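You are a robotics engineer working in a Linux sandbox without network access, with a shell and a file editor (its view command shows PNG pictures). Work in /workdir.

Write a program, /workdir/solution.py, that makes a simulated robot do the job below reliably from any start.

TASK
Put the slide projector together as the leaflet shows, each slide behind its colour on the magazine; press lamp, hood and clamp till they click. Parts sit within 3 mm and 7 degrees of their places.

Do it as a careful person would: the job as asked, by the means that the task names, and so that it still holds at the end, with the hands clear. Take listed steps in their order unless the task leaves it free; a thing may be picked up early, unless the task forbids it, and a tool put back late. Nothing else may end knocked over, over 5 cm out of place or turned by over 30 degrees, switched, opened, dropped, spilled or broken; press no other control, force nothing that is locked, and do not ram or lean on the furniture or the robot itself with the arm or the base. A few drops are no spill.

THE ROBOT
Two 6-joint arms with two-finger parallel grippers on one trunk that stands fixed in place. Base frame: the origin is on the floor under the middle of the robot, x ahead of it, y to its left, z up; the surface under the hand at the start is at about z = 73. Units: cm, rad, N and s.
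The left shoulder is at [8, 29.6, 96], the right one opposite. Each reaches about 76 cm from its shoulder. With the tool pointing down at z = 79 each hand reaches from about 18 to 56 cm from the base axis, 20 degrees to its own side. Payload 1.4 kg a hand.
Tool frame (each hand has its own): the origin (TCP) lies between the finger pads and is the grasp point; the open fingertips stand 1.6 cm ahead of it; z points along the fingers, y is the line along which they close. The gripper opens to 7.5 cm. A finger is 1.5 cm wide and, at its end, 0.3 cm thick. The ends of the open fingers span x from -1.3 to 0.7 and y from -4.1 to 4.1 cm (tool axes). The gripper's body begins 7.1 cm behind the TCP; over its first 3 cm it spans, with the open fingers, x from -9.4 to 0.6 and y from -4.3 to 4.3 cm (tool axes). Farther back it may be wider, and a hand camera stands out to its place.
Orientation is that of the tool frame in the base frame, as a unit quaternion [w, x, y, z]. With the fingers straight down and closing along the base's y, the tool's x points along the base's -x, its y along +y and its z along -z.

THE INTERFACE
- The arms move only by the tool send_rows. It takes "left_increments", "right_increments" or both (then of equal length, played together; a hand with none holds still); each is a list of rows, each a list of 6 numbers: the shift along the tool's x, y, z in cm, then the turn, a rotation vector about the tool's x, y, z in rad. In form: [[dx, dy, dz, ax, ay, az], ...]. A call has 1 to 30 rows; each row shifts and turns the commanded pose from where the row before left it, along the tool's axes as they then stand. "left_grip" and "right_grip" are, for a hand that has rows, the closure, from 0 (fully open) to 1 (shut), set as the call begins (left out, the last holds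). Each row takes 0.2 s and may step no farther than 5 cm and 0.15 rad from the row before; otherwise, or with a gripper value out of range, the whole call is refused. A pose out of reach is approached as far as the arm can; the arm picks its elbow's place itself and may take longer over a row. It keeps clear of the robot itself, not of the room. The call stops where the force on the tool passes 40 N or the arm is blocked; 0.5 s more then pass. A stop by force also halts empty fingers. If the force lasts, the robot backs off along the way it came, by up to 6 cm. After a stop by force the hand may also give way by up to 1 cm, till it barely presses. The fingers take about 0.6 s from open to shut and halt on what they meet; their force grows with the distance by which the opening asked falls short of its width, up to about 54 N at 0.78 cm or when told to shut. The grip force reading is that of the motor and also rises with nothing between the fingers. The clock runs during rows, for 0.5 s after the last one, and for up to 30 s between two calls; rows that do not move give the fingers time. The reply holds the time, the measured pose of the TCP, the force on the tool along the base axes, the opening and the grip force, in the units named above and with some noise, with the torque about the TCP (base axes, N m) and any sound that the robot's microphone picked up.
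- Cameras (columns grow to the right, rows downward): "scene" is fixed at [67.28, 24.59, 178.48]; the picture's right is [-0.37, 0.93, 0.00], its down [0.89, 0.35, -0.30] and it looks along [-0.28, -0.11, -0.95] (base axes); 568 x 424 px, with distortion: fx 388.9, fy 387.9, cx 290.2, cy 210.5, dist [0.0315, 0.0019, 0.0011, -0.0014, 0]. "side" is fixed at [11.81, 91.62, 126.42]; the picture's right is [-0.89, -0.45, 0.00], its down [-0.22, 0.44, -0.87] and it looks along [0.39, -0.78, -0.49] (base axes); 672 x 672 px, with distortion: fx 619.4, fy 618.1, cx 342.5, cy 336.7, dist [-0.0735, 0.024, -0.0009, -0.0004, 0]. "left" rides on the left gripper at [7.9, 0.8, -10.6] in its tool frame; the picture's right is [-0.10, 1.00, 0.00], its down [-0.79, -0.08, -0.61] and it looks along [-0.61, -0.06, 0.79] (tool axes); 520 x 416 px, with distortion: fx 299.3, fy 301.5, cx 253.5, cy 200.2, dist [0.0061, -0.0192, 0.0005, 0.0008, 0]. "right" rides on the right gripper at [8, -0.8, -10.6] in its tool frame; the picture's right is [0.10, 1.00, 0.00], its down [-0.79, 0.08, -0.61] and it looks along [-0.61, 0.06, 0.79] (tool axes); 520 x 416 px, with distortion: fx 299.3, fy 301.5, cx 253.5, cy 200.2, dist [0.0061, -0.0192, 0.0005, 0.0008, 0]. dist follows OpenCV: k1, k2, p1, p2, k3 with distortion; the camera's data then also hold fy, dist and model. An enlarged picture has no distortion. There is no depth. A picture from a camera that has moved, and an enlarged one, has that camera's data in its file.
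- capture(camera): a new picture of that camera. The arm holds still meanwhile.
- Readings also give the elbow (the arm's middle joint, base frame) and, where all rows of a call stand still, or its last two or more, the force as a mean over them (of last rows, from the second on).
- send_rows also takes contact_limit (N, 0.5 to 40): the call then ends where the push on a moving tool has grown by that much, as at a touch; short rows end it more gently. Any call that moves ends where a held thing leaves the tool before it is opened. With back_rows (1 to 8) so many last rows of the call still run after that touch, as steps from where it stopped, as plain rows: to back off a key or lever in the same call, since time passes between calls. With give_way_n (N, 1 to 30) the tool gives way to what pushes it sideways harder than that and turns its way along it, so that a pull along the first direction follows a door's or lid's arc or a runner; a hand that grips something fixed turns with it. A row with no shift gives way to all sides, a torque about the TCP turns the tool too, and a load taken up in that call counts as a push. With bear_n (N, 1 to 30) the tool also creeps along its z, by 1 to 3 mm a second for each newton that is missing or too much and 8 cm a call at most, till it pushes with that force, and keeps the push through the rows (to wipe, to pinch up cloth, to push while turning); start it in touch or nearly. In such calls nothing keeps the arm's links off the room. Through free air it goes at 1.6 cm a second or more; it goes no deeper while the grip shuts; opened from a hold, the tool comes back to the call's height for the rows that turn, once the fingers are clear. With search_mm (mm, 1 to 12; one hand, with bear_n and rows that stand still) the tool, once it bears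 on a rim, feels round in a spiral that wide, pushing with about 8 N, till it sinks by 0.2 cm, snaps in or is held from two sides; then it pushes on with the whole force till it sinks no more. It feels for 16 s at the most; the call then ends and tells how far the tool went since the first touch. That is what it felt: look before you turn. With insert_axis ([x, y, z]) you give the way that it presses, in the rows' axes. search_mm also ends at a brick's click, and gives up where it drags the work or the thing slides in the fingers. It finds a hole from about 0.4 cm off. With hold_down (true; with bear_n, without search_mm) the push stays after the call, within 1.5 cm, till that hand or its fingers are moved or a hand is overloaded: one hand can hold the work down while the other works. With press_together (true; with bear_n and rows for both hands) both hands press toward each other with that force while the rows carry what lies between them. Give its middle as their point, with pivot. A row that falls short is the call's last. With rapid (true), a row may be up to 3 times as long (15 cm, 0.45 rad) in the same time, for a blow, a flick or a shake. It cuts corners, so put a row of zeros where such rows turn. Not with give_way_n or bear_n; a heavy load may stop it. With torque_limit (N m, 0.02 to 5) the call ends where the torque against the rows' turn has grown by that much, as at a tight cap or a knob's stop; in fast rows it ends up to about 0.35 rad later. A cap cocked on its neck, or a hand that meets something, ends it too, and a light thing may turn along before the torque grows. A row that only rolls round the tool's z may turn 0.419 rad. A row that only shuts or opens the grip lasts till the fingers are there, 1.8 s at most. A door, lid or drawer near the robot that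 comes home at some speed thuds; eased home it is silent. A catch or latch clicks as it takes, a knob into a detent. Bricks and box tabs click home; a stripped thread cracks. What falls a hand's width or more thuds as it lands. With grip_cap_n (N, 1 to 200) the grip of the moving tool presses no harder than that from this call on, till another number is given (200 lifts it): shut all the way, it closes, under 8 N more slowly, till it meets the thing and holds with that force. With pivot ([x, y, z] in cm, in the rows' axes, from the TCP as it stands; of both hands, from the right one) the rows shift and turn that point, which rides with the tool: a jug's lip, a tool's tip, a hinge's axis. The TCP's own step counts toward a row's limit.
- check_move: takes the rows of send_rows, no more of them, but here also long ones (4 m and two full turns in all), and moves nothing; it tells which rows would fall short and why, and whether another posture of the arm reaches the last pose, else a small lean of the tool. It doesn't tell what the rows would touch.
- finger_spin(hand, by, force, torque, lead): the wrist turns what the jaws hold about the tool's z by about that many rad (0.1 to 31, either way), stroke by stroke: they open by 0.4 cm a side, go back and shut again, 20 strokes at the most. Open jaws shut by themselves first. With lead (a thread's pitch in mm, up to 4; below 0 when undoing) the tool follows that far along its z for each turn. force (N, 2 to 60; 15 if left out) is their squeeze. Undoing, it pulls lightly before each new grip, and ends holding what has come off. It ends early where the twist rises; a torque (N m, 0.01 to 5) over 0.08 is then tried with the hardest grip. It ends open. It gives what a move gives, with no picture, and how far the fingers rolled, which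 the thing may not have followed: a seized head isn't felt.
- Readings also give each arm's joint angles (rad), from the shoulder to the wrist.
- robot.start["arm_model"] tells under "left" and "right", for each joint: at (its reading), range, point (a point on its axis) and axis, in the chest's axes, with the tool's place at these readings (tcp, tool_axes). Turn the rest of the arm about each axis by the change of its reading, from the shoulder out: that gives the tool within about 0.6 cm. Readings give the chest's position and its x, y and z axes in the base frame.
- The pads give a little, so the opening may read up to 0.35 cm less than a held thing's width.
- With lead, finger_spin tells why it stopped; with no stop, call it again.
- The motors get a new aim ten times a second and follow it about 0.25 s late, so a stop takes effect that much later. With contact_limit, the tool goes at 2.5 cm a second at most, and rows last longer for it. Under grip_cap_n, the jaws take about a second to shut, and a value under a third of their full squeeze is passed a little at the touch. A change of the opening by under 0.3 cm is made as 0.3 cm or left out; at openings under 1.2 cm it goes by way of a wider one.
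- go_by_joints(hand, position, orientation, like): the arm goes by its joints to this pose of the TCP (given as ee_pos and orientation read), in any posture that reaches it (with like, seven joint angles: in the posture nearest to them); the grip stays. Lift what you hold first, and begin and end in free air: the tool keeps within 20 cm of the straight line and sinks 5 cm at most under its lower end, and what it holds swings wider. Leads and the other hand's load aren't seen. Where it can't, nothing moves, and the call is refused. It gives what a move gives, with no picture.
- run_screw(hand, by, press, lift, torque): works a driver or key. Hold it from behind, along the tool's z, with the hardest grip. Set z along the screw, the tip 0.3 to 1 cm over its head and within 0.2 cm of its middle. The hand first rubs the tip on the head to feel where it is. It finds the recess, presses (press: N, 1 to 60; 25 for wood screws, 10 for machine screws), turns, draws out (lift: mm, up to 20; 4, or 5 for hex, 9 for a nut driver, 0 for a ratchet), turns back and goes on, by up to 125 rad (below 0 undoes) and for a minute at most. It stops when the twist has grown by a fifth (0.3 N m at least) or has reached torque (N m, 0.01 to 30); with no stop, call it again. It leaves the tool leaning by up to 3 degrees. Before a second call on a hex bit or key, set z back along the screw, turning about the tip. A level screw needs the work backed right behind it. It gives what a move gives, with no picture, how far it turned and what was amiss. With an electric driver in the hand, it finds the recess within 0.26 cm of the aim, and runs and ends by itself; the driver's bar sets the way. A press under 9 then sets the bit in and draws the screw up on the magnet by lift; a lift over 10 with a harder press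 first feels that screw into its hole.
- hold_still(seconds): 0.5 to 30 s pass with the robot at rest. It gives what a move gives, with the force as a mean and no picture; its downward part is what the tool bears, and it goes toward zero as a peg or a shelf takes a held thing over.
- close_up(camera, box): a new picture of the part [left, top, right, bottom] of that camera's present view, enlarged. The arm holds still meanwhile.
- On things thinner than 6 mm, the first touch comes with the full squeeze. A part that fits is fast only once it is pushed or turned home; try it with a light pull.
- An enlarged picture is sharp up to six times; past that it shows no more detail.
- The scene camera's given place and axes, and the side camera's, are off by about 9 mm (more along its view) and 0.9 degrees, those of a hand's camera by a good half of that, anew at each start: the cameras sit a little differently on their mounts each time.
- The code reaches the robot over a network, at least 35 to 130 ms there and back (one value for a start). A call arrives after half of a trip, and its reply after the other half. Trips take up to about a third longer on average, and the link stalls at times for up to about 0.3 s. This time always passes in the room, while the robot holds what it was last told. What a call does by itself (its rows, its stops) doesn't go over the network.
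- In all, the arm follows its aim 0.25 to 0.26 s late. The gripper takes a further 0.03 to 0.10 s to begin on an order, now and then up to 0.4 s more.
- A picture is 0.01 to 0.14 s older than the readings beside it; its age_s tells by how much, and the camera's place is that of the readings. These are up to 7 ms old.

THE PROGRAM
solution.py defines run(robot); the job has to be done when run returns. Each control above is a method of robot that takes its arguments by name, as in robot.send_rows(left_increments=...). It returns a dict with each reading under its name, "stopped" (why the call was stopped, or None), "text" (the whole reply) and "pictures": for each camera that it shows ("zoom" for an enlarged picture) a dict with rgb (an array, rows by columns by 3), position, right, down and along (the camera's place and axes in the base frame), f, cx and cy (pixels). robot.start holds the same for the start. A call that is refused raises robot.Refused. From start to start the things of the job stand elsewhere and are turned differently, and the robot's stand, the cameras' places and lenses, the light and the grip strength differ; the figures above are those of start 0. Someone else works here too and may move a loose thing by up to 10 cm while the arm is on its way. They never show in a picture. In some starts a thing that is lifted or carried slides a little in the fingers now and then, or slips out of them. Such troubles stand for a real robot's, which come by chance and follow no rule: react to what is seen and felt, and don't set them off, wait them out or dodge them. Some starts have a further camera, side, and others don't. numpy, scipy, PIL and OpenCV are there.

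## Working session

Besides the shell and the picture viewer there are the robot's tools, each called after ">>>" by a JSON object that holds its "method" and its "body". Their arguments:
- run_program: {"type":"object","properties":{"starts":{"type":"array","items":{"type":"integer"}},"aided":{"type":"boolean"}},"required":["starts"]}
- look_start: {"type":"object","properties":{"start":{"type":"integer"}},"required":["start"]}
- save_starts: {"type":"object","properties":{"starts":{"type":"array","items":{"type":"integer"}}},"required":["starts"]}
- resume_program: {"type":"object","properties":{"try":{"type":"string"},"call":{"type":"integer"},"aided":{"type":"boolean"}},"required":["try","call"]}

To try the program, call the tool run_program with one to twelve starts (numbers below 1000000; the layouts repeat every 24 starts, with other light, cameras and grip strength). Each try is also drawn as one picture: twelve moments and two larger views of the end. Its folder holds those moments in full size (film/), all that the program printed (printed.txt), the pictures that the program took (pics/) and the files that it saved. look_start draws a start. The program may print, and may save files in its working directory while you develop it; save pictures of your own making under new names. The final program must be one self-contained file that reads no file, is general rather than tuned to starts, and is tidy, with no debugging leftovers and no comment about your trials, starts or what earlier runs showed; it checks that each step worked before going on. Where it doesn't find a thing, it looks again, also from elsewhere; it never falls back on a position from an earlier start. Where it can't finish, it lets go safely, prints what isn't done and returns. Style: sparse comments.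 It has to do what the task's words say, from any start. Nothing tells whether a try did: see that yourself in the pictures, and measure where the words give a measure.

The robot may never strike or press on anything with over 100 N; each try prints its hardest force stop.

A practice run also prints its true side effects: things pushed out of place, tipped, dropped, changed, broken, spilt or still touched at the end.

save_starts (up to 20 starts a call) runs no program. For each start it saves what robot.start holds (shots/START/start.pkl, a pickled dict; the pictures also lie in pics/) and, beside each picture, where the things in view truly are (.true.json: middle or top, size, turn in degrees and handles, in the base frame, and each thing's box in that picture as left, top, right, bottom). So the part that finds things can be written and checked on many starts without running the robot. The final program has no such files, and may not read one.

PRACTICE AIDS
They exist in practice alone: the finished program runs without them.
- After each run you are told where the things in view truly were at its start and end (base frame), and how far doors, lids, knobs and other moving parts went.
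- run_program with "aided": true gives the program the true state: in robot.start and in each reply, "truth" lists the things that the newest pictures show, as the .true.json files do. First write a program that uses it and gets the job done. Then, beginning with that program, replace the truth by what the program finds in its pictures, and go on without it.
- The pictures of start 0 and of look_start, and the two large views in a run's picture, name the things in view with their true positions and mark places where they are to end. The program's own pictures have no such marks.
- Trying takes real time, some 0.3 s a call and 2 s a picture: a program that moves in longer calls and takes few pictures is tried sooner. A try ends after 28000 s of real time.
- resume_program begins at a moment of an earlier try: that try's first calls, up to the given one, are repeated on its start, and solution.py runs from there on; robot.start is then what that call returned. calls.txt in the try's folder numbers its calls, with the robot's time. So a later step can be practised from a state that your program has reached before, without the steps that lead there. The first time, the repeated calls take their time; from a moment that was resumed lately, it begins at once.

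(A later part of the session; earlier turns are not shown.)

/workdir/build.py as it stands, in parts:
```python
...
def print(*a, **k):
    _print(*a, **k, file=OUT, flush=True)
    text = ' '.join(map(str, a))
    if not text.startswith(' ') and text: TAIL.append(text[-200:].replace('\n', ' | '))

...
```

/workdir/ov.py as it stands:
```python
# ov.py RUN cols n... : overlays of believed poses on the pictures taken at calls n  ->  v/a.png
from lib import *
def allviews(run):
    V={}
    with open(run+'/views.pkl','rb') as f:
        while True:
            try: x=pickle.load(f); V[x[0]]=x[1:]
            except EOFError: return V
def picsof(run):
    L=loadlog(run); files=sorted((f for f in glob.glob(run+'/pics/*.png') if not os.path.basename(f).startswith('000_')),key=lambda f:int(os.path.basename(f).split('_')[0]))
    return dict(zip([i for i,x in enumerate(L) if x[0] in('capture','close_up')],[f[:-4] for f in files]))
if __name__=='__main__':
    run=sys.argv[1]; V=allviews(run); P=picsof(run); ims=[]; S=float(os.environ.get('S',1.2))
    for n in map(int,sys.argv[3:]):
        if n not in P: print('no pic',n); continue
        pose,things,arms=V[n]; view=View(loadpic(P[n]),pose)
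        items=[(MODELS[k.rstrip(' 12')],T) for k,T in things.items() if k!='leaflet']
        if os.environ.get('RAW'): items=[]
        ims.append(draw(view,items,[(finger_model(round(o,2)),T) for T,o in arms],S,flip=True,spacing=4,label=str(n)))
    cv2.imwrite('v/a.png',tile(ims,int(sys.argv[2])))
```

>>> {"method": "run_program", "body": {"starts": [256,293,301,304,306,309,310,313,328,330]}}

```text
start 256: the program ran to its end; ended at 1323 s after 654 calls; force stops 0; side effects: none; picture: runs/061_start256/film.png
truly, at the start (base frame, cm): slide projector middle [49.9, -0.3, 77.8], turned -92.0 degrees; lamp mirror middle [39.0, 37.5, 76.3], turned -90.0 degrees; condenser middle [50.3, 35.6, 76.3], turned 5.0 degrees; heat filter middle [39.0, 22.5, 76.3], turned -90.0 degrees; condenser middle [44.1, 44.6, 73.7], turned -161.0 degrees; projection lens middle [59.4, -25.1, 76.3], turned -93.0 degrees; slide magazine middle [49.2, -28.8, 75.1], turned -93.0 degrees; green slide middle [39.3, -27.9, 76.3], turned -93.0 degrees; red slide middle [39.8, -18.9, 76.3], turned -93.0 degrees; white slide middle [38.7, -36.9, 76.3], turned -93.0 degrees; blue slide middle [39.1, -30.9, 76.3], turned -93.0 degrees; yellow slide middle [39.4, -24.9, 76.3], turned -93.0 degrees; purple slide middle [38.9, -33.9, 76.3], turned -93.0 degrees; orange slide middle [39.6, -21.9, 76.3], turned -93.0 degrees; projector lamp middle [57.9, 15.3, 74.1], turned 127.0 degrees; lamp hood middle [65.5, 31.5, 78.0], turned -98.0 degrees
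truly, at the end (base frame, cm): slide projector middle [42.3, -2.1, 77.8], turned -85.0 degrees; lamp mirror middle [45.3, 9.1, 79.3], turned -85.0 degrees; condenser middle [45.8, 3.2, 79.3], turned -85.0 degrees; heat filter middle [46.0, 1.0, 79.3], turned -85.0 degrees; condenser middle [46.2, -1.2, 79.3], turned -85.0 degrees; projection lens middle [47.1, -10.8, 79.3], turned -85.0 degrees; slide magazine middle [37.7, -4.3, 77.3], turned -85.0 degrees; green slide middle [37.2, 1.0, 78.9], turned -85.0 degrees; red slide middle [37.4, -0.5, 78.9], turned -85.0 degrees; white slide middle [37.5, -2.0, 78.9], turned -85.0 degrees; blue slide middle [37.6, -3.5, 78.9], turned -85.0 degrees; yellow slide middle [37.7, -5.0, 78.9], turned -85.0 degrees; purple slide middle [37.9, -6.5, 78.9], turned -85.0 degrees; orange slide middle [38.0, -7.9, 78.9], turned -85.0 degrees; projector lamp middle [45.5, 6.3, 79.0], turned 85.0 degrees; lamp hood middle [45.7, 4.0, 80.3], turned -85.0 degrees
the fingers did not close on the hood
found missing []
the fingers did not close on the hood
found missing []
the magazine is not where it was
The projector is put together.
cpu 149 calls 654

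start 293: the program ran to its end; ended at 1537 s after 747 calls; force stops 0; side effects: none; picture: runs/061_start293/film.png
truly, at the start (base frame, cm): slide projector middle [59.3, 7.2, 77.8], turned -89.0 degrees; lamp mirror middle [49.0, 42.5, 76.3], turned -90.0 degrees; condenser middle [56.6, 34.1, 76.3], turned -4.0 degrees; heat filter middle [49.0, 27.5, 76.3], turned -90.0 degrees; condenser middle [49.2, 49.8, 73.7], turned -56.0 degrees; projection lens middle [67.8, -17.7, 76.3], turned -91.0 degrees; slide magazine middle [57.8, -21.8, 75.1], turned -91.0 degrees; green slide middle [47.8, -21.4, 76.3], turned -91.0 degrees; red slide middle [47.9, -12.4, 76.3], turned -91.0 degrees; white slide middle [47.7, -30.4, 76.3], turned -91.0 degrees; blue slide middle [47.8, -24.4, 76.3], turned -91.0 degrees; yellow slide middle [47.8, -18.4, 76.3], turned -91.0 degrees; purple slide middle [47.7, -27.4, 76.3], turned -91.0 degrees; orange slide middle [47.9, -15.4, 76.3], turned -91.0 degrees; projector lamp middle [56.0, 26.9, 74.9], turned 98.0 degrees; lamp hood middle [76.1, 38.3, 78.0], turned -128.0 degrees
truly, at the end (base frame, cm): slide projector middle [49.5, 5.0, 77.8], turned -85.0 degrees; lamp mirror middle [52.6, 16.2, 79.3], turned -85.0 degrees; condenser middle [53.1, 10.3, 79.3], turned -85.0 degrees; heat filter middle [53.3, 8.1, 79.3], turned -85.0 degrees; condenser middle [53.5, 5.9, 79.3], turned 95.0 degrees; projection lens middle [54.2, -3.6, 79.3], turned -85.0 degrees; slide magazine middle [44.9, 2.8, 77.3], turned -85.0 degrees; green slide middle [44.4, 8.0, 78.9], turned -85.0 degrees; red slide middle [44.6, 6.5, 78.9], turned -85.0 degrees; white slide middle [44.7, 5.0, 78.9], turned -85.0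 degrees; blue slide middle [44.8, 3.6, 78.9], turned -85.0 degrees; yellow slide middle [45.0, 2.1, 78.9], turned -85.0 degrees; purple slide middle [45.1, 0.6, 78.9], turned -85.0 degrees; orange slide middle [45.3, -0.9, 78.9], turned -85.0 degrees; projector lamp middle [52.8, 13.4, 79.0], turned -165.0 degrees; lamp hood middle [53.0, 11.1, 80.3], turned -85.0 degrees
the filter slipped out of the fingers
found filter[55.9 26.8 76.3] missing []
the filter slipped out of the fingers
found filter[55.3 24.5 73.9] missing []
The projector is put together.
cpu 179 calls 747

start 301: the program ran to its end; ended at 1358 s after 655 calls; force stops 0; side effects: none; picture: runs/061_start301/film.png
truly, at the start (base frame, cm): slide projector middle [54.8, 0.6, 77.8], turned 24.0 degrees; lamp mirror middle [44.0, 37.5, 76.3], turned -90.0 degrees; condenser middle [46.3, 40.4, 76.3], turned -93.0 degrees; heat filter middle [44.0, 22.5, 76.3], turned -90.0 degrees; condenser middle [49.5, 31.8, 76.3], turned -103.0 degrees; projection lens middle [64.5, -10.1, 75.2], turned -7.0 degrees; slide magazine middle [54.0, -28.3, 75.1], turned -90.0 degrees; green slide middle [44.0, -28.0, 76.3], turned -90.0 degrees; red slide middle [44.0, -19.0, 76.3], turned -90.0 degrees; white slide middle [44.0, -37.0, 76.3], turned -90.0 degrees; blue slide middle [44.0, -31.0, 76.3], turned -90.0 degrees; yellow slide middle [44.0, -25.0, 76.3], turned -90.0 degrees; purple slide middle [44.0, -34.0, 76.3], turned -90.0 degrees; orange slide middle [44.0, -22.0, 76.3], turned -90.0 degrees; projector lamp middle [58.5, 14.4, 74.1], turned -31.0 degrees; lamp hood middle [65.7, 23.1, 78.1], turned 2.0 degrees
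truly, at the end (base frame, cm): slide projector middle [48.8, -3.0, 77.8], turned 22.0 degrees; lamp mirror middle [37.1, -3.3, 79.3], turned 22.0 degrees; condenser middle [42.6, -1.1, 79.3], turned -158.0 degrees; heat filter middle [44.7, -0.3, 79.3], turned -158.0 degrees; condenser middle [46.7, 0.5, 79.3], turned -158.0 degrees; projection lens middle [55.7, 4.0, 79.3], turned 22.0 degrees; slide magazine middle [52.2, -6.8, 77.3], turned 22.0 degrees; green slide middle [47.3, -8.8, 78.9], turned 22.0 degrees; red slide middle [48.7, -8.2, 78.9], turned 22.0 degrees; white slide middle [50.1, -7.6, 78.9], turned 22.0 degrees; blue slide middle [51.5, -7.0, 78.9], turned 22.0 degrees; yellow slide middle [52.9, -6.5, 78.9], turned 22.0 degrees; purple slide middle [54.2, -5.9, 78.9], turned 22.0 degrees; orange slide middle [55.5, -5.4, 78.9], turned 22.0 degrees; projector lamp middle [39.7, -2.2, 79.0], turned -22.0 degrees; lamp hood middle [41.9, -1.4, 80.3], turned 21.0 degrees
the right arm was held up
found missing []
the magazine slipped out of the fingers
found magazine[ 53.5 -25.7  75.2] missing []
The projector is put together.
cpu 158 calls 655

start 304: the program ran to its end; ended at 1343 s after 652 calls; force stops 0; side effects: none; picture: runs/061_start304/film.png
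truly, at the start (base frame, cm): slide projector middle [49.9, -0.3, 77.8], turned -92.0 degrees; lamp mirror middle [39.0, 37.5, 76.3], turned -90.0 degrees; condenser middle [50.3, 35.6, 76.3], turned 5.0 degrees; heat filter middle [39.0, 22.5, 76.3], turned -90.0 degrees; condenser middle [44.1, 44.6, 73.7], turned -161.0 degrees; projection lens middle [59.4, -25.1, 76.3], turned -93.0 degrees; slide magazine middle [49.2, -28.8, 75.1], turned -93.0 degrees; green slide middle [39.3, -27.9, 76.3], turned -93.0 degrees; red slide middle [39.8, -18.9, 76.3], turned -93.0 degrees; white slide middle [38.7, -36.9, 76.3], turned -93.0 degrees; blue slide middle [39.1, -30.9, 76.3], turned -93.0 degrees; yellow slide middle [39.4, -24.9, 76.3], turned -93.0 degrees; purple slide middle [38.9, -33.9, 76.3], turned -93.0 degrees; orange slide middle [39.6, -21.9, 76.3], turned -93.0 degrees; projector lamp middle [57.9, 15.3, 74.1], turned 127.0 degrees; lamp hood middle [65.5, 31.5, 78.0], turned -98.0 degrees
truly, at the end (base frame, cm): slide projector middle [43.5, -2.2, 77.8], turned -87.0 degrees; lamp mirror middle [47.1, 9.0, 79.3], turned -87.0 degrees; condenser middle [47.3, 3.0, 79.3], turned 92.0 degrees; heat filter middle [47.4, 0.8, 79.3], turned -88.0 degrees; condenser middle [47.5, -1.4, 79.3], turned -87.0 degrees; projection lens middle [48.0, -11.0, 79.3], turned -87.0 degrees; slide magazine middle [38.8, -4.2, 77.3], turned -87.0 degrees; green slide middle [38.5, 1.2, 78.9], turned -87.0 degrees; red slide middle [38.6, -0.4, 78.9], turned -87.0 degrees; white slide middle [38.7, -1.9, 78.9], turned -87.0 degrees; blue slide middle [38.8, -3.4, 78.9], turned -87.0 degrees; yellow slide middle [38.9, -4.8, 78.9], turned -87.0 degrees; purple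 slide middle [38.9, -6.4, 78.9], turned -87.0 degrees; orange slide middle [39.0, -7.9, 78.9], turned -87.0 degrees; projector lamp middle [47.1, 6.1, 79.0], turned 104.0 degrees; lamp hood middle [47.3, 3.8, 80.3], turned -88.0 degrees
the fingers did not close on the hood
found hood[67.2 32.2 77.4] missing []
the fingers did not close on the hood
found hood[67.1 30.6 77.5] missing []
The projector is put together.
cpu 140 calls 652

start 306: the program ran to its end; ended at 684 s after 314 calls; force stops 0; side effects: none; picture: runs/061_start306/film.png
truly, at the start (base frame, cm): slide projector middle [54.3, 16.0, 77.8], turned -92.0 degrees; lamp mirror middle [45.3, 51.1, 76.3], turned -87.0 degrees; condenser middle [59.8, 40.7, 76.3], turned 156.0 degrees; heat filter middle [46.0, 36.1, 76.3], turned -87.0 degrees; condenser middle [55.2, 58.7, 73.7], turned -128.0 degrees; projection lens middle [67.2, -3.8, 76.0], turned 114.0 degrees; slide magazine middle [52.6, -11.9, 75.1], turned -96.0 degrees; green slide middle [42.7, -10.6, 76.3], turned -96.0 degrees; red slide middle [43.6, -1.7, 76.3], turned -96.0 degrees; white slide middle [41.8, -19.6, 76.3], turned -96.0 degrees; blue slide middle [42.4, -13.6, 76.3], turned -96.0 degrees; yellow slide middle [43.0, -7.6, 76.3], turned -96.0 degrees; purple slide middle [42.1, -16.6, 76.3], turned -96.0 degrees; orange slide middle [43.3, -4.6, 76.3], turned -96.0 degrees; projector lamp middle [52.1, 35.1, 74.9], turned -16.0 degrees; lamp hood middle [70.4, 46.1, 78.1], turned 103.0 degrees
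truly, at the end (base frame, cm): slide projector middle [45.1, 15.1, 77.8], turned -90.0 degrees; lamp mirror middle [49.1, 26.1, 79.3], turned -90.0 degrees; condenser middle [49.1, 20.1, 79.3], turned 90.0 degrees; heat filter middle [49.1, 17.9, 79.3], turned -91.0 degrees; condenser middle [49.0, 15.7, 79.3], turned 89.0 degrees; projection lens middle [67.2, -3.8, 76.0], turned 114.0 degrees; slide magazine middle [52.6, -11.9, 75.1], turned -96.0 degrees; green slide middle [42.7, -10.6, 76.3], turned -96.0 degrees; red slide middle [43.6, -1.7, 76.3], turned -96.0 degrees; white slide middle [41.8, -19.6, 76.3], turned -96.0 degrees; blue slide middle [42.4, -13.6, 76.3], turned -96.0 degrees; yellow slide middle [43.0, -7.6, 76.3], turned -96.0 degrees; purple slide middle [42.1, -16.6, 76.3], turned -96.0 degrees; orange slide middle [43.3, -4.6, 76.3], turned -96.0 degrees; projector lamp middle [49.1, 23.2, 79.0], turned -151.0 degrees; lamp hood middle [86.7, 43.3, 77.3], turned 87.0 degrees
the fingers did not close on the hood
found hood[73.1 44.4 77.5] missing []
shove hood F=5.5 [72.9 44.1 78. ] to [64.4 44.6 78. ] by -15
found hood[73.4 44.2 77.6] missing []
shove hood F=5.5 [73.4 44.1 77.8] to [64.9 44.6 77.8] by -15
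found missing ['hood']
the hood is nowhere to be seen
Not done: hood, lens, clamp, magazine, red, orange, yellow, green, blue, purple, white
cpu 91 calls 314

start 309: the program ran to its end; ended at 1308 s after 641 calls; force stops 0; side effects: none; picture: runs/061_start309/film.png
truly, at the start (base frame, cm): slide projector middle [51.2, 1.1, 77.8], turned -97.0 degrees; lamp mirror middle [39.9, 38.4, 76.3], turned -94.0 degrees; condenser middle [46.2, 37.9, 76.3], turned -6.0 degrees; heat filter middle [38.8, 23.4, 76.3], turned -94.0 degrees; condenser middle [46.6, 27.6, 76.3], turned 137.0 degrees; projection lens middle [58.0, -23.7, 76.3], turned -90.0 degrees; slide magazine middle [48.1, -27.9, 75.1], turned -90.0 degrees; green slide middle [38.1, -27.7, 76.3], turned -90.0 degrees; red slide middle [38.1, -18.7, 76.3], turned -90.0 degrees; white slide middle [38.1, -36.7, 76.3], turned -90.0 degrees; blue slide middle [38.1, -30.7, 76.3], turned -90.0 degrees; yellow slide middle [38.1, -24.7, 76.3], turned -90.0 degrees; purple slide middle [38.1, -33.7, 76.3], turned -90.0 degrees; orange slide middle [38.1, -21.7, 76.3], turned -90.0 degrees; projector lamp middle [54.3, 23.9, 74.9], turned 124.0 degrees; lamp hood middle [62.0, 28.5, 78.1], turned -103.0 degrees
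truly, at the end (base frame, cm): slide projector middle [44.5, 1.1, 77.8], turned -92.0 degrees; lamp mirror middle [49.0, 11.9, 79.3], turned -92.0 degrees; condenser middle [48.6, 1.5, 79.3], turned -92.0 degrees; heat filter middle [48.7, 3.7, 79.3], turned -92.0 degrees; condenser middle [48.8, 5.9, 79.3], turned 88.0 degrees; projection lens middle [48.1, -8.1, 79.3], turned -92.0 degrees; slide magazine middle [39.7, -0.6, 77.3], turned -92.0 degrees; green slide middle [39.9, 4.7, 78.9], turned -92.0 degrees; red slide middle [39.9, 3.2, 78.9], turned -92.0 degrees; white slide middle [39.8, 1.7, 78.9], turned -92.0 degrees; blue slide middle [39.8, 0.2, 78.9], turned -92.0 degrees; yellow slide middle [39.7, -1.3, 78.9], turned -92.0 degrees; purple slide middle [39.7, -2.8, 78.9], turned -92.0 degrees; orange slide middle [39.6, -4.3, 78.9], turned -92.0 degrees; projector lamp middle [48.9, 9.0, 79.0], turned -172.0 degrees; lamp hood middle [48.8, 6.7, 80.3], turned -92.0 degrees
shove hood F=0.0 [62.  28.5 78.2] to [59.7 21.1 78.2] by -5
found hood[60.1 21.3 78.5] missing []
the lens is not where it was
21.4  76.3] yellow[ 37.6 -24.4  76.3] green[ 37.5 -27.4  76.3] blue[ 37.5 -30.4  76.3] purple[ 37.5 -33.4  76.3] white[ 37.5 -36.4  76.3] lens[ 57.5 -23.6  76.3] magazine[ 47.5 -27.7  75.3] missing []
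the magazine is not where it was
found missing []
the magazine is not where it was
The projector is put together.
cpu 131 calls 641

start 310: the program ran to its end; ended at 1506 s after 718 calls; force stops 0; side effects: none; picture: runs/061_start310/film.png
truly, at the start (base frame, cm): slide projector middle [62.5, 2.4, 77.8], turned -97.0 degrees; lamp mirror middle [49.0, 37.5, 76.3], turned -90.0 degrees; condenser middle [48.6, 43.6, 73.7], turned 6.0 degrees; heat filter middle [49.0, 22.5, 76.3], turned -90.0 degrees; condenser middle [61.1, 43.8, 73.8], turned 90.0 degrees; projection lens middle [77.8, -7.6, 75.2], turned 159.0 degrees; slide magazine middle [59.0, -28.3, 75.1], turned -90.0 degrees; green slide middle [49.0, -28.0, 76.3], turned -90.0 degrees; red slide middle [49.0, -19.0, 76.3], turned -90.0 degrees; white slide middle [49.0, -37.0, 76.3], turned -90.0 degrees; blue slide middle [49.0, -31.0, 76.3], turned -90.0 degrees; yellow slide middle [49.0, -25.0, 76.3], turned -90.0 degrees; purple slide middle [49.0, -34.0, 76.3], turned -90.0 degrees; orange slide middle [49.0, -22.0, 76.3], turned -90.0 degrees; projector lamp middle [51.6, 25.5, 74.9], turned 91.0 degrees; lamp hood middle [74.2, 30.6, 78.1], turned 42.0 degrees
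truly, at the end (base frame, cm): slide projector middle [46.6, 1.9, 77.8], turned -87.0 degrees; lamp mirror middle [50.0, 13.1, 79.3], turned -87.0 degrees; condenser middle [50.6, 2.8, 79.3], turned -87.0 degrees; heat filter middle [50.5, 5.0, 79.3], turned -87.0 degrees; condenser middle [50.3, 7.1, 79.3], turned 93.0 degrees; projection lens middle [51.2, -6.7, 79.3], turned -87.0 degrees; slide magazine middle [42.0, -0.1, 77.3], turned -87.0 degrees; green slide middle [41.7, 5.2, 78.9], turned -86.0 degrees; red slide middle [41.8, 3.7, 78.9], turned -87.0 degrees; white slide middle [41.9, 2.2, 78.9], turned -87.0 degrees; blue slide middle [41.9, 0.7, 78.9], turned -86.0 degrees; yellow slide middle [42.0, -0.8, 78.9], turned -87.0 degrees; purple slide middle [42.1, -2.3, 78.9], turned -86.0 degrees; orange slide middle [42.2, -3.8, 78.9], turned -87.0 degrees; projector lamp middle [50.1, 10.2, 79.0], turned -147.0 degrees; lamp hood middle [50.2, 7.9, 80.3], turned -87.0 degrees
the condenser 2 is not where it was
the condenser 2 is not where it was
shove lens F=3.5 [77.1 -7.8 75.2] to [ 72.6 -15.6  75.2] by 0
found lens[77.2 -7.6 75.1] missing []
shove lens F=3.5 [77.3 -7.7 75.1] to [ 75.9 -15.6  75.1] by 0
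found lens[ 76.8 -13.5  75.2] missing []
The projector is put together.
cpu 161 calls 718

start 313: the program ran to its end; ended at 1234 s after 623 calls; force stops 0; side effects: none; picture: runs/061_start313/film.png
truly, at the start (base frame, cm): slide projector middle [49.2, 12.1, 77.8], turned -98.0 degrees; lamp mirror middle [37.9, 47.2, 76.3], turned -89.0 degrees; condenser middle [46.8, 39.5, 76.3], turned 70.0 degrees; heat filter middle [38.2, 32.2, 76.3], turned -89.0 degrees; condenser middle [48.4, 54.8, 73.7], turned -66.0 degrees; projection lens middle [58.3, -3.9, 75.2], turned -157.0 degrees; slide magazine middle [49.0, -18.3, 75.1], turned -90.0 degrees; green slide middle [39.0, -18.0, 76.3], turned -90.0 degrees; red slide middle [39.0, -9.0, 76.3], turned -90.0 degrees; white slide middle [39.0, -27.0, 76.3], turned -90.0 degrees; blue slide middle [39.0, -21.0, 76.3], turned -90.0 degrees; yellow slide middle [39.0, -15.0, 76.3], turned -90.0 degrees; purple slide middle [39.0, -24.0, 76.3], turned -90.0 degrees; orange slide middle [39.0, -12.0, 76.3], turned -90.0 degrees; projector lamp middle [48.4, 29.7, 74.9], turned 92.0 degrees; lamp hood middle [59.4, 36.4, 78.1], turned -87.0 degrees
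truly, at the end (base frame, cm): slide projector middle [42.2, 11.1, 77.8], turned -101.0 degrees; lamp mirror middle [48.2, 21.1, 79.3], turned -101.0 degrees; condenser middle [47.1, 15.2, 79.3], turned 79.0 degrees; heat filter middle [46.7, 13.1, 79.3], turned -101.0 degrees; condenser middle [46.3, 10.9, 79.3], turned -101.0 degrees; projection lens middle [44.4, 1.6, 79.3], turned -101.0 degrees; slide magazine middle [37.2, 10.3, 77.3], turned -101.0 degrees; green slide middle [38.2, 15.4, 78.9], turned -101.0 degrees; red slide middle [38.0, 14.0, 78.9], turned -101.0 degrees; white slide middle [37.7, 12.5, 78.9], turned -101.0 degrees; blue slide middle [37.4, 11.1, 78.9], turned -101.0 degrees; yellow slide middle [37.1, 9.6, 78.9], turned -101.0 degrees; purple slide middle [36.8, 8.1, 78.9], turned -101.0 degrees; orange slide middle [36.5, 6.6, 78.9], turned -101.0 degrees; projector lamp middle [47.7, 18.3, 79.0], turned 97.0 degrees; lamp hood middle [47.2, 16.0, 80.3], turned -101.0 degrees
The projector is put together.
cpu 128 calls 623

start 328: the program ran to its end; ended at 1419 s after 692 calls; force stops 0; side effects: none; picture: runs/061_start328/film.png
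truly, at the start (base frame, cm): slide projector middle [49.9, -0.3, 77.8], turned -92.0 degrees; lamp mirror middle [39.0, 37.5, 76.3], turned -90.0 degrees; condenser middle [50.3, 35.6, 76.3], turned 5.0 degrees; heat filter middle [39.0, 22.5, 76.3], turned -90.0 degrees; condenser middle [44.1, 44.6, 73.7], turned -161.0 degrees; projection lens middle [59.4, -25.1, 76.3], turned -93.0 degrees; slide magazine middle [49.2, -28.8, 75.1], turned -93.0 degrees; green slide middle [39.3, -27.9, 76.3], turned -93.0 degrees; red slide middle [39.8, -18.9, 76.3], turned -93.0 degrees; white slide middle [38.7, -36.9, 76.3], turned -93.0 degrees; blue slide middle [39.1, -30.9, 76.3], turned -93.0 degrees; yellow slide middle [39.4, -24.9, 76.3], turned -93.0 degrees; purple slide middle [38.9, -33.9, 76.3], turned -93.0 degrees; orange slide middle [39.6, -21.9, 76.3], turned -93.0 degrees; projector lamp middle [57.9, 15.3, 74.1], turned 127.0 degrees; lamp hood middle [65.5, 31.5, 78.0], turned -98.0 degrees
truly, at the end (base frame, cm): slide projector middle [42.0, -2.2, 77.8], turned -85.0 degrees; lamp mirror middle [45.1, 9.1, 79.3], turned -85.0 degrees; condenser middle [45.6, 3.1, 79.3], turned -86.0 degrees; heat filter middle [45.8, 0.9, 79.3], turned -86.0 degrees; projection lens middle [46.7, -10.8, 79.3], turned -85.0 degrees; slide magazine middle [37.4, -4.3, 77.3], turned -85.0 degrees; green slide middle [37.0, 0.9, 78.9], turned -85.0 degrees; red slide middle [37.2, -0.5, 78.9], turned -85.0 degrees; white slide middle [37.3, -2.0, 78.9], turned -85.0 degrees; blue slide middle [37.4, -3.6, 78.9], turned -85.0 degrees; yellow slide middle [37.5, -5.0, 78.9], turned -85.0 degrees; purple slide middle [37.6, -6.6, 78.9], turned -86.0 degrees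; orange slide middle [37.7, -8.0, 78.9], turned -85.0 degrees; lamp hood middle [45.5, 3.9, 80.3], turned -85.0 degrees; lens clamp middle [46.7, -10.2, 80.2], turned -85.0 degrees
the condenser 2 slipped out of the fingers
found condenser 2[43.7 44.6 73.9] missing []
the condenser 2 slipped out of the fingers
found condenser 2[47.  43.6 73.9] missing []
the fingers did not close on the hood
found hood[66.3 32.4 77.6] missing []
the fingers did not close on the hood
found missing []
The projector is put together.
cpu 169 calls 692

start 330: the program ran to its end; ended at 1554 s after 713 calls; force stops 0; side effects: none; picture: runs/061_start330/film.png
truly, at the start (base frame, cm): slide projector middle [54.3, 16.0, 77.8], turned -92.0 degrees; lamp mirror middle [45.3, 51.1, 76.3], turned -87.0 degrees; condenser middle [59.8, 40.7, 76.3], turned 156.0 degrees; heat filter middle [46.0, 36.1, 76.3], turned -87.0 degrees; condenser middle [55.2, 58.7, 73.7], turned -128.0 degrees; projection lens middle [67.2, -3.8, 76.0], turned 114.0 degrees; slide magazine middle [52.6, -11.9, 75.1], turned -96.0 degrees; green slide middle [42.7, -10.6, 76.3], turned -96.0 degrees; red slide middle [43.6, -1.7, 76.3], turned -96.0 degrees; white slide middle [41.8, -19.6, 76.3], turned -96.0 degrees; blue slide middle [42.4, -13.6, 76.3], turned -96.0 degrees; yellow slide middle [43.0, -7.6, 76.3], turned -96.0 degrees; purple slide middle [42.1, -16.6, 76.3], turned -96.0 degrees; orange slide middle [43.3, -4.6, 76.3], turned -96.0 degrees; projector lamp middle [52.1, 35.1, 74.9], turned -16.0 degrees; lamp hood middle [70.4, 46.1, 78.1], turned 103.0 degrees
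truly, at the end (base frame, cm): slide projector middle [44.7, 15.0, 77.8], turned -91.0 degrees; lamp mirror middle [48.9, 26.0, 79.3], turned -92.0 degrees; condenser middle [48.8, 20.0, 79.3], turned 89.0 degrees; heat filter middle [48.8, 17.8, 79.3], turned -92.0 degrees; condenser middle [48.7, 15.5, 79.3], turned 88.0 degrees; projection lens middle [48.6, 5.9, 79.3], turned -91.0 degrees; slide magazine middle [39.9, 13.4, 77.3], turned -91.0 degrees; green slide middle [40.1, 18.6, 78.9], turned -91.0 degrees; red slide middle [40.0, 17.1, 78.9], turned -91.0 degrees; white slide middle [40.0, 15.6, 78.9], turned -92.0 degrees; blue slide middle [40.0, 14.2, 78.9], turned -91.0 degrees; yellow slide middle [39.9, 12.6, 78.9], turned -91.0 degrees; purple slide middle [39.9, 11.2, 78.9], turned -91.0 degrees; orange slide middle [39.8, 9.7, 78.9], turned -91.0 degrees; projector lamp middle [48.9, 23.1, 79.0], turned -150.0 degrees; lamp hood middle [48.8, 20.8, 80.3], turned -91.0 degrees
the fingers did not close on the hood
found missing []
The projector is put together.
cpu 159 calls 713
```

```bash
cd /workdir; awk '/== hood/{f=1} f' runs/061_start306/trace.txt | cut -c1-190 | head -110
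```

```text
 == hood (call 200, t=420.8)
  in_seat False [ 33.16   2.15 167.47] [-31.09  25.3    0.84]
  plan_pick L g=561 w=2.90 cost=8.71 skew=-48 tilts 60>60  1.1s
  approach (call 200)
  plan_pick L g=561 w=2.90 cost=8.71 skew=-48 tilts 60>60  1.0s
    #201 t=427.1 l n=15 [69.22, 44.24, 86.49] F[4.2, -0.9, -0.1] op=7.45/0.1 
    #202 t=430.2 l n=12 [48.15, 39.7, 99.64] F[2.4, 1.5, 0.9] op=7.45/0.1 
    @203 l   optics tr 0.86/157/c0 d=0.13,0.1;  *hood 0.78/618/c1 d=0.03,0.0
  plan_pick L g=561 w=2.90 cost=8.21 skew=-48 tilts 60>60  0.9s
  close_on (call 203)
    #204 t=434.8 l n=12 [69.13, 44.54, 86.55] F[-4.7, 0.1, -0.8] op=7.45/0.1 
    #205 t=438.6 l n=16 [69.85, 45.24, 84.48] F[0.8, -0.4, 0.4] op=7.45/0.0 
    @206 l  *hood 0.76/391/c1 d=0.11,0.2
    #207 t=443.6 l n=20 [70.76, 46.12, 82.36] F[3.2, 0.3, 0.7] op=7.45/0.0 
    #208 t=447.0 l n=14 [70.57, 46.45, 81.85] F[2.1, 0.4, 0.1] op=7.45/0.0 
    #209 t=450.3 l n=2 [70.52, 46.71, 82.47] F[-5.3, 0.0, 0.6] op=0.0/31.0 
    #210 t=451.7 l n=2 [70.67, 46.8, 82.46] F[-4.5, -0.1, 1.7] op=7.48/0.0 
the fingers did not close on the hood
    #211 t=452.5 l n=1 [70.64, 47.02, 82.76] F[-5.0, -0.6, 0.2] op=7.48/0.1 
    #212 t=454.5 l n=7 [69.17, 45.14, 86.67] F[0.9, 0.8, -0.9] op=7.48/0.1 
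    #213 t=459.6 l n=22 [13.7, 59.62, 101.01] F[0.2, 1.6, 0.9] op=7.48/0.0 
    #214 t=464.8 r n=23 [14.24, -59.81, 100.66] F[-0.5, -0.8, -1.1] op=7.51/0.0 
  stock @221
  *slide tra 0.70/442/c0 d=0.02,0.0
  *optics tr 0.67/480/c1 d=0.02,0.0
  *projector 0.50/900/c0 d=0.01,0.0
found hood[73.1 44.4 77.5] missing []
  in_seat False [ 33.51   2.74 176.56] [-29.79  26.5    0.32]
  plan stroke L [-10.   0.   0.] F=5.5 tilt 55 cost=6.59 1.7s
  approach (call 221)
  plan stroke L [-10.   0.   0.] F=5.5 tilt 55 cost=6.59 1.8s
    #222 t=482.8 l n=25 [70.46, 38.18, 84.69] F[-2.0, -0.4, 0.4] op=4.03/0.1 
    #223 t=486.9 l n=17 [49.79, 38.99, 98.78] F[1.0, 0.4, 0.3] op=7.51/0.0 
    @224 l   optics tr 0.86/156/c0 d=0.12,0.1;  *hood 0.80/692/c8 d=0.66,0.8
  plan stroke L [-10.   0.   0.] F=5.5 tilt 55 cost=6.65 1.6s
shove hood F=5.5 [72.9 44.1 78. ] to [64.4 44.6 78. ] by -15
    #225 t=493.1 l n=17 [70.45, 38.02, 85.38] F[0.1, 0.5, 0.5] op=4.0/0.0 
    #226 t=497.5 l n=19 [74.39, 38.73, 81.42] F[0.6, 0.7, 0.0] op=0.0/29.5 
    #227 t=501.1 l n=15 [74.48, 38.73, 80.37] F[-1.6, 0.5, 3.1] op=0.0/28.7 
    #228 t=502.6 l n=4 [73.75, 38.77, 80.48] F[-1.4, 0.0, 4.1] op=0.0/29.4 
    #229 t=503.8 l n=3 [73.0, 38.81, 80.76] F[2.5, -0.3, 4.0] op=0.0/29.1 
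    #230 t=505.0 l n=3 [72.07, 38.73, 80.89] F[2.0, 1.2, 4.2] op=0.0/29.1 
    #231 t=506.2 l n=3 [71.12, 38.76, 80.92] F[4.4, 0.2, 4.7] op=0.0/28.6 
    #232 t=507.4 l n=3 [70.02, 38.71, 80.87] F[3.4, -0.9, 4.0] op=0.0/29.6 
    #233 t=508.6 l n=3 [69.03, 38.67, 80.85] F[2.6, -0.8, 3.8] op=0.0/29.8 
    #234 t=509.9 l n=3 [68.09, 38.64, 80.85] F[2.8, -0.3, 4.1] op=0.0/29.2 
    #235 t=511.1 l n=3 [67.07, 38.67, 80.9] F[1.0, -0.1, 4.5] op=0.0/29.1 
    #236 t=512.3 l n=3 [63.31, 38.54, 77.39] F[-1.0, -0.2, 1.2] op=0.0/29.0 
    #237 t=513.5 l n=3 [63.17, 38.58, 77.19] F[1.1, 0.2, -0.6] op=0.0/29.0 
    #238 t=516.3 l n=11 [62.96, 38.56, 85.08] F[-0.2, 0.1, -0.7] op=0.0/29.2 
    #239 t=521.8 l n=24 [13.75, 59.55, 101.26] F[0.5, -2.1, -0.4] op=0.0/29.5 
  stock @246
  *slide tra 0.70/441/c0 d=0.02,0.0
  *optics tr 0.61/524/c0 d=0.01,0.0
  *projector 0.49/900/c0 d=0.01,0.0
found hood[73.4 44.2 77.6] missing []
  in_seat False [ 33.54   2.7  178.07] [-29.5   26.88   0.36]
  plan stroke L [-10.   0.   0.] F=5.5 tilt 60 cost=6.77 1.6s
  approach (call 246)
  plan stroke L [-10.   0.   0.] F=5.5 tilt 60 cost=6.77 1.7s
    #247 t=539.2 l n=24 [71.43, 36.79, 85.03] F[0.9, -0.4, 0.5] op=4.0/0.1 
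    #248 t=542.7 l n=14 [50.11, 38.88, 98.94] F[-1.3, -0.6, -0.4] op=7.51/0.0 
    @249 l   optics tr 0.87/155/c0 d=0.08,0.1;  *hood 0.80/687/c1 d=0.24,0.3
  plan stroke L [-10.   0.   0.] F=5.5 tilt 55 cost=6.75 1.6s
shove hood F=5.5 [73.4 44.1 77.8] to [64.9 44.6 77.8] by -15
    #250 t=548.9 l n=17 [70.91, 38.06, 85.06] F[-2.9, -0.1, 0.4] op=4.0/0.1 
    #251 t=553.3 l n=19 [74.88, 38.76, 81.17] F[0.0, 0.4, 0.3] op=0.0/33.5 
    #252 t=556.9 l n=15 [75.04, 38.62, 80.25] F[-1.0, 0.1, 5.2] op=0.0/33.7 
    #253 t=558.5 l n=4 [74.32, 38.82, 80.45] F[4.7, 0.4, 3.3] op=0.0/32.7 
    #254 t=559.7 l n=3 [73.54, 38.74, 80.6] F[2.6, 0.4, 3.4] op=0.0/33.5 
    #255 t=561.0 l n=3 [72.62, 38.71, 80.86] F[1.9, -0.5, 3.2] op=0.0/33.5 
    #256 t=562.2 l n=3 [71.63, 38.67, 80.88] F[2.8, -0.6, 4.4] op=0.0/33.2 
    #257 t=563.4 l n=3 [70.63, 38.63, 80.9] F[3.6, -0.1, 4.3] op=0.0/33.1 
    #258 t=564.6 l n=3 [69.64, 38.63, 80.82] F[2.4, 0.0, 5.1] op=0.0/32.8 
    #259 t=565.8 l n=3 [68.52, 38.61, 80.84] F[2.3, -0.7, 4.0] op=0.0/33.0 
    #260 t=567.0 l n=3 [67.55, 38.63, 80.83] F[-1.0, -1.2, 5.3] op=0.0/32.7 
    #261 t=568.3 l n=3 [66.48, 38.65, 80.81] F[2.3, -0.2, 5.1] op=0.0/32.7 
    #262 t=569.5 l n=3 [65.28, 38.7, 80.63] F[0.0, -0.5, 7.1] op=0.0/33.1 
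    #263 t=571.3 l n=6 [65.19, 38.55, 80.62] F[-1.4, -0.4, 0.2] op=0.0/32.9 
    #264 t=573.1 l n=6 [64.99, 38.62, 84.72] F[0.8, 0.3, -0.7] op=0.0/33.5 
    #265 t=578.6 l n=24 [13.68, 59.59, 101.01] F[0.9, -0.5, 0.3] op=0.0/33.7 
  stock @272
  *slide tra 0.69/448/c0 d=0.01,0.0
  *optics tr 0.70/528/c0 d=0.01,0.0
  *projector 0.48/900/c0 d=0.01,0.0
found missing ['hood']
  search (call 272)
    #273 t=589.8 l n=16 [43.32, 50.1, 85.35] F[-0.6, -1.7, 0.4] op=7.51/0.1 
    @274 l   optics tr 0.68/531/c1 d=0.08,0.1;
    #275 t=592.5 l n=9 [43.54, 38.97, 84.92] F[0.3, 0.2, -0.5] op=7.51/0.1 
    @276 l   optics tr 0.68/475/c0 d=0.12,0.2;
    #277 t=595.3 l n=9 [45.08, 46.72, 85.34] F[-0.3, -1.4, -0.7] op=7.51/0.0 
    @278 l   optics tr 0.71/490/c0 d=0.09,0.0;
    #279 t=598.8 l n=13 [49.55, 45.45, 85.23] F[-0.9, 0.1, 0.4] op=7.51/0.1 
    @280 l   optics tr 0.80/202/c0 d=0.07,0.2;
    #281 t=603.3 l n=18 [44.51, 47.97, 87.13] F[-2.0, -0.7, -0.5] op=7.51/0.0 
    @282 l   optics tr 0.70/467/c0 d=0.13,0.1;   projector 0.57/267/c2 d=0.12,0.1;
    #283 t=608.9 l n=19 [40.19, 48.25, 93.0] F[0.4, -0.1, 0.3] op=7.51/0.1 
    @284 l   optics tr 0.67/313/c1 d=0.21,0.2;
    #285 t=613.4 l n=18 [52.31, 37.62, 85.48] F[-3.3, -1.3, -0.5] op=7.51/0.1 
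    @286 l   projector 0.56/287/c0 d=0.09,0.1;   optics tr 0.82/164/c2 d=0.20,0.2;   slide tra 0.49/79/c0 d=0.04,0.0;   lens 0.61/67/c0 d=0.04,0.1;
    #287 t=620.1 l n=9 [41.19, 32.13, 93.01] F[0.0, 0.5, -0.3] op=7.51/0.0 
    @288 l   projector 0.51/781/c0 d=0.06,0.1;   optics tr 0.78/110/c2 d=0.18,0.1;   slide tra 0.70/76/c1 d=0.05,0.0;   magazine 0.61/119/c0 d=0.03,0.0;
    #289 t=627.6 l n=26 [37.09, 31.04, 86.9] F[0.9, -0.2, 0.4] op=7.51/0.1 
    @290 l   optics tr 0.63/360/c0 d=0.09,0.1;   projector 0.73/61/c0 d=0.05,0.1;
    #291 t=630.4 l n=9 [34.5, 45.02, 92.95] F[0.6, 0.7, 0.2] op=7.51/0.0 
    @292 l   optics tr 0.64/250/c0 d=0.18,0.2;
    #293 t=635.7 l n=22 [23.59, 30.96, 93.3] F[1.9, 0.1, 0.3] op=7.51/0.1 
    @294 l   projector 0.55/756/c1 d=0.12,0.1;   slide tra 0.58/112/c0 d=0.03,0.0;   optics tr 0.73/59/c1 d=0.09,0.1;
    #295 t=640.1 l n=13 [48.83, 14.44, 85.1] F[-0.8, 1.6, 0.6] op=7.51/0.1 
```

```bash
cd /workdir && export OMP_NUM_THREADS=1 OPENBLAS_NUM_THREADS=1 && ls runs/061_start306/pics | grep png | awk -F_ '$1>=200 && $1<=272' | tr '\n' ' '; python - <<'E'
import cv2,numpy as np,glob
P='runs/061_start306/pics/'
fs=[P+f for f in ('203_zoom.png','206_zoom.png','224_zoom.png','249_zoom.png')]+sorted(glob.glob(P+'2[46]*_scene.png'))
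ims=[cv2.resize(cv2.imread(f),(520,420)) for f in fs]
for im,f in zip(ims,fs): cv2.putText(im,f[-13:],(5,20),0,0.6,(0,255,255),1)
while len(ims)%3: ims.append(ims[0]*0)
cv2.imwrite('v/a.png',np.vstack([np.hstack(ims[i:i+3]) for i in range(0,len(ims),3)]))
E
```

```text
204_zoom.png 206_zoom.png 208_zoom.png 210_zoom.png 215_zoom.png 217_zoom.png 219_zoom.png 220_zoom.png 223_zoom.png 224_zoom.png 234_zoom.png 235_zoom.png 239_zoom.png 242_zoom.png 252_scene.png 253_zoom.png 254_zoom.png 255_zoom.png 256_zoom.png 257_zoom.png 258_zoom.png 261_zoom.png [ WARN:0@0.009] global loadsave.cpp:275 findDecoder imread_('runs/061_start306/pics/203_zoom.png'): can't open/read file: check file path/integrity
Traceback (most recent call last):
  File "<stdin>", line 4, in <module>
cv2.error: OpenCV(4.12.0) /io/opencv/modules/imgproc/src/resize.cpp:4208: error: (-215:Assertion failed) !ssize.empty() in function 'resize'
```

View /workdir/v/a.png

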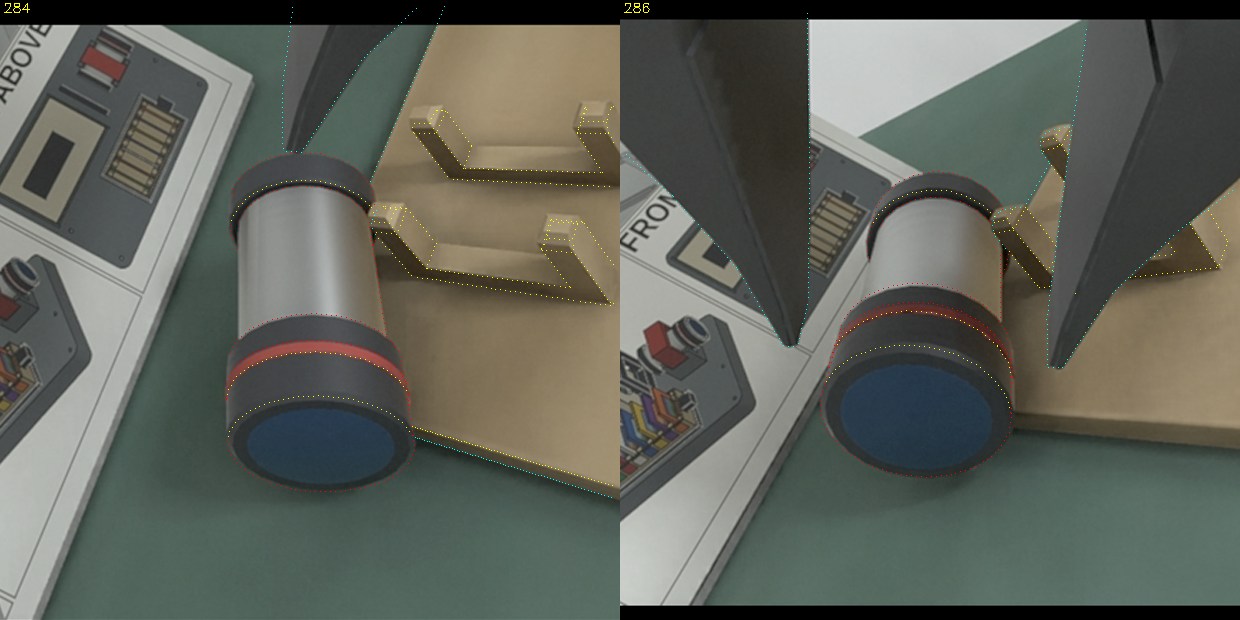

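```bash
cd /workdir && export OMP_NUM_THREADS=1 OPENBLAS_NUM_THREADS=1 && python - <<'E'
from ov import *
P=picsof('runs/061_start306')
print([ (n,str(P[n])[-14:]) for n in P if 200<n<273])
E
python ov.py runs/061_start306 3 203 206 224 249 240 266
```

```text
[(203, '/pics/239_zoom'), (206, '/pics/242_zoom'), (215, 'pics/252_scene'), (216, '/pics/253_zoom'), (217, '/pics/254_zoom'), (218, '/pics/255_zoom'), (219, '/pics/256_zoom'), (220, '/pics/257_zoom'), (221, '/pics/258_zoom'), (224, '/pics/261_zoom'), (240, 'pics/279_scene'), (241, '/pics/280_zoom'), (242, '/pics/281_zoom'), (243, '/pics/282_zoom'), (244, '/pics/283_zoom'), (245, '/pics/284_zoom'), (246, '/pics/285_zoom'), (249, '/pics/288_zoom'), (266, 'pics/306_scene'), (267, '/pics/307_zoom'), (268, '/pics/308_zoom'), (269, '/pics/309_zoom'), (270, '/pics/310_zoom'), (271, '/pics/311_zoom'), (272, '/pics/312_zoom')]Traceback (most recent call last):
  File "/workdir/ov.py", line 16, in <module>
    pose,things,arms=V[n]; view=View(loadpic(P[n]),pose)
                     ~^^^
KeyError: 240
```

View /workdir/v/a.png

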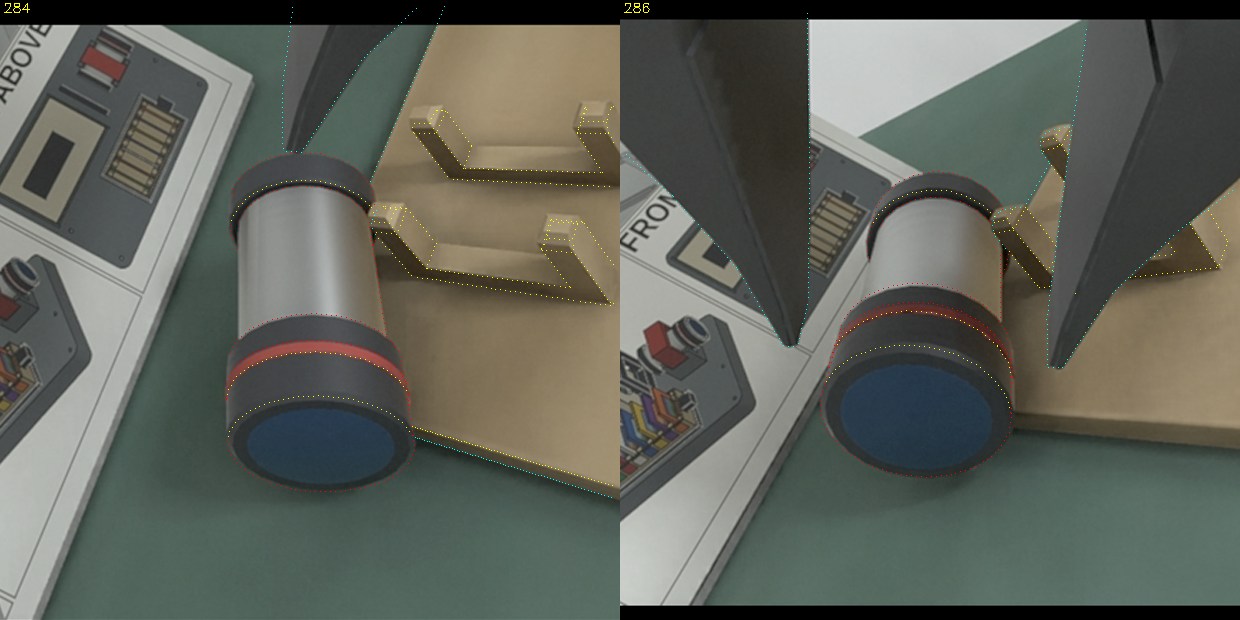

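```bash
cd /workdir && python - <<'E'
import cv2,numpy as np,glob
P='runs/061_start306/pics/'
fs=[P+f for f in ('239_zoom.png','242_zoom.png','261_zoom.png','288_zoom.png','279_scene.png','306_scene.png')]
ims=[cv2.resize(cv2.imread(f),(480,380)) for f in fs]
for im,f in zip(ims,fs): cv2.putText(im,f[-13:],(5,20),0,0.6,(0,255,255),1)
cv2.imwrite('v/b.png',np.vstack([np.hstack(ims[i:i+3]) for i in range(0,len(ims),3)])); print('ok')
E
```

```text
ok
```

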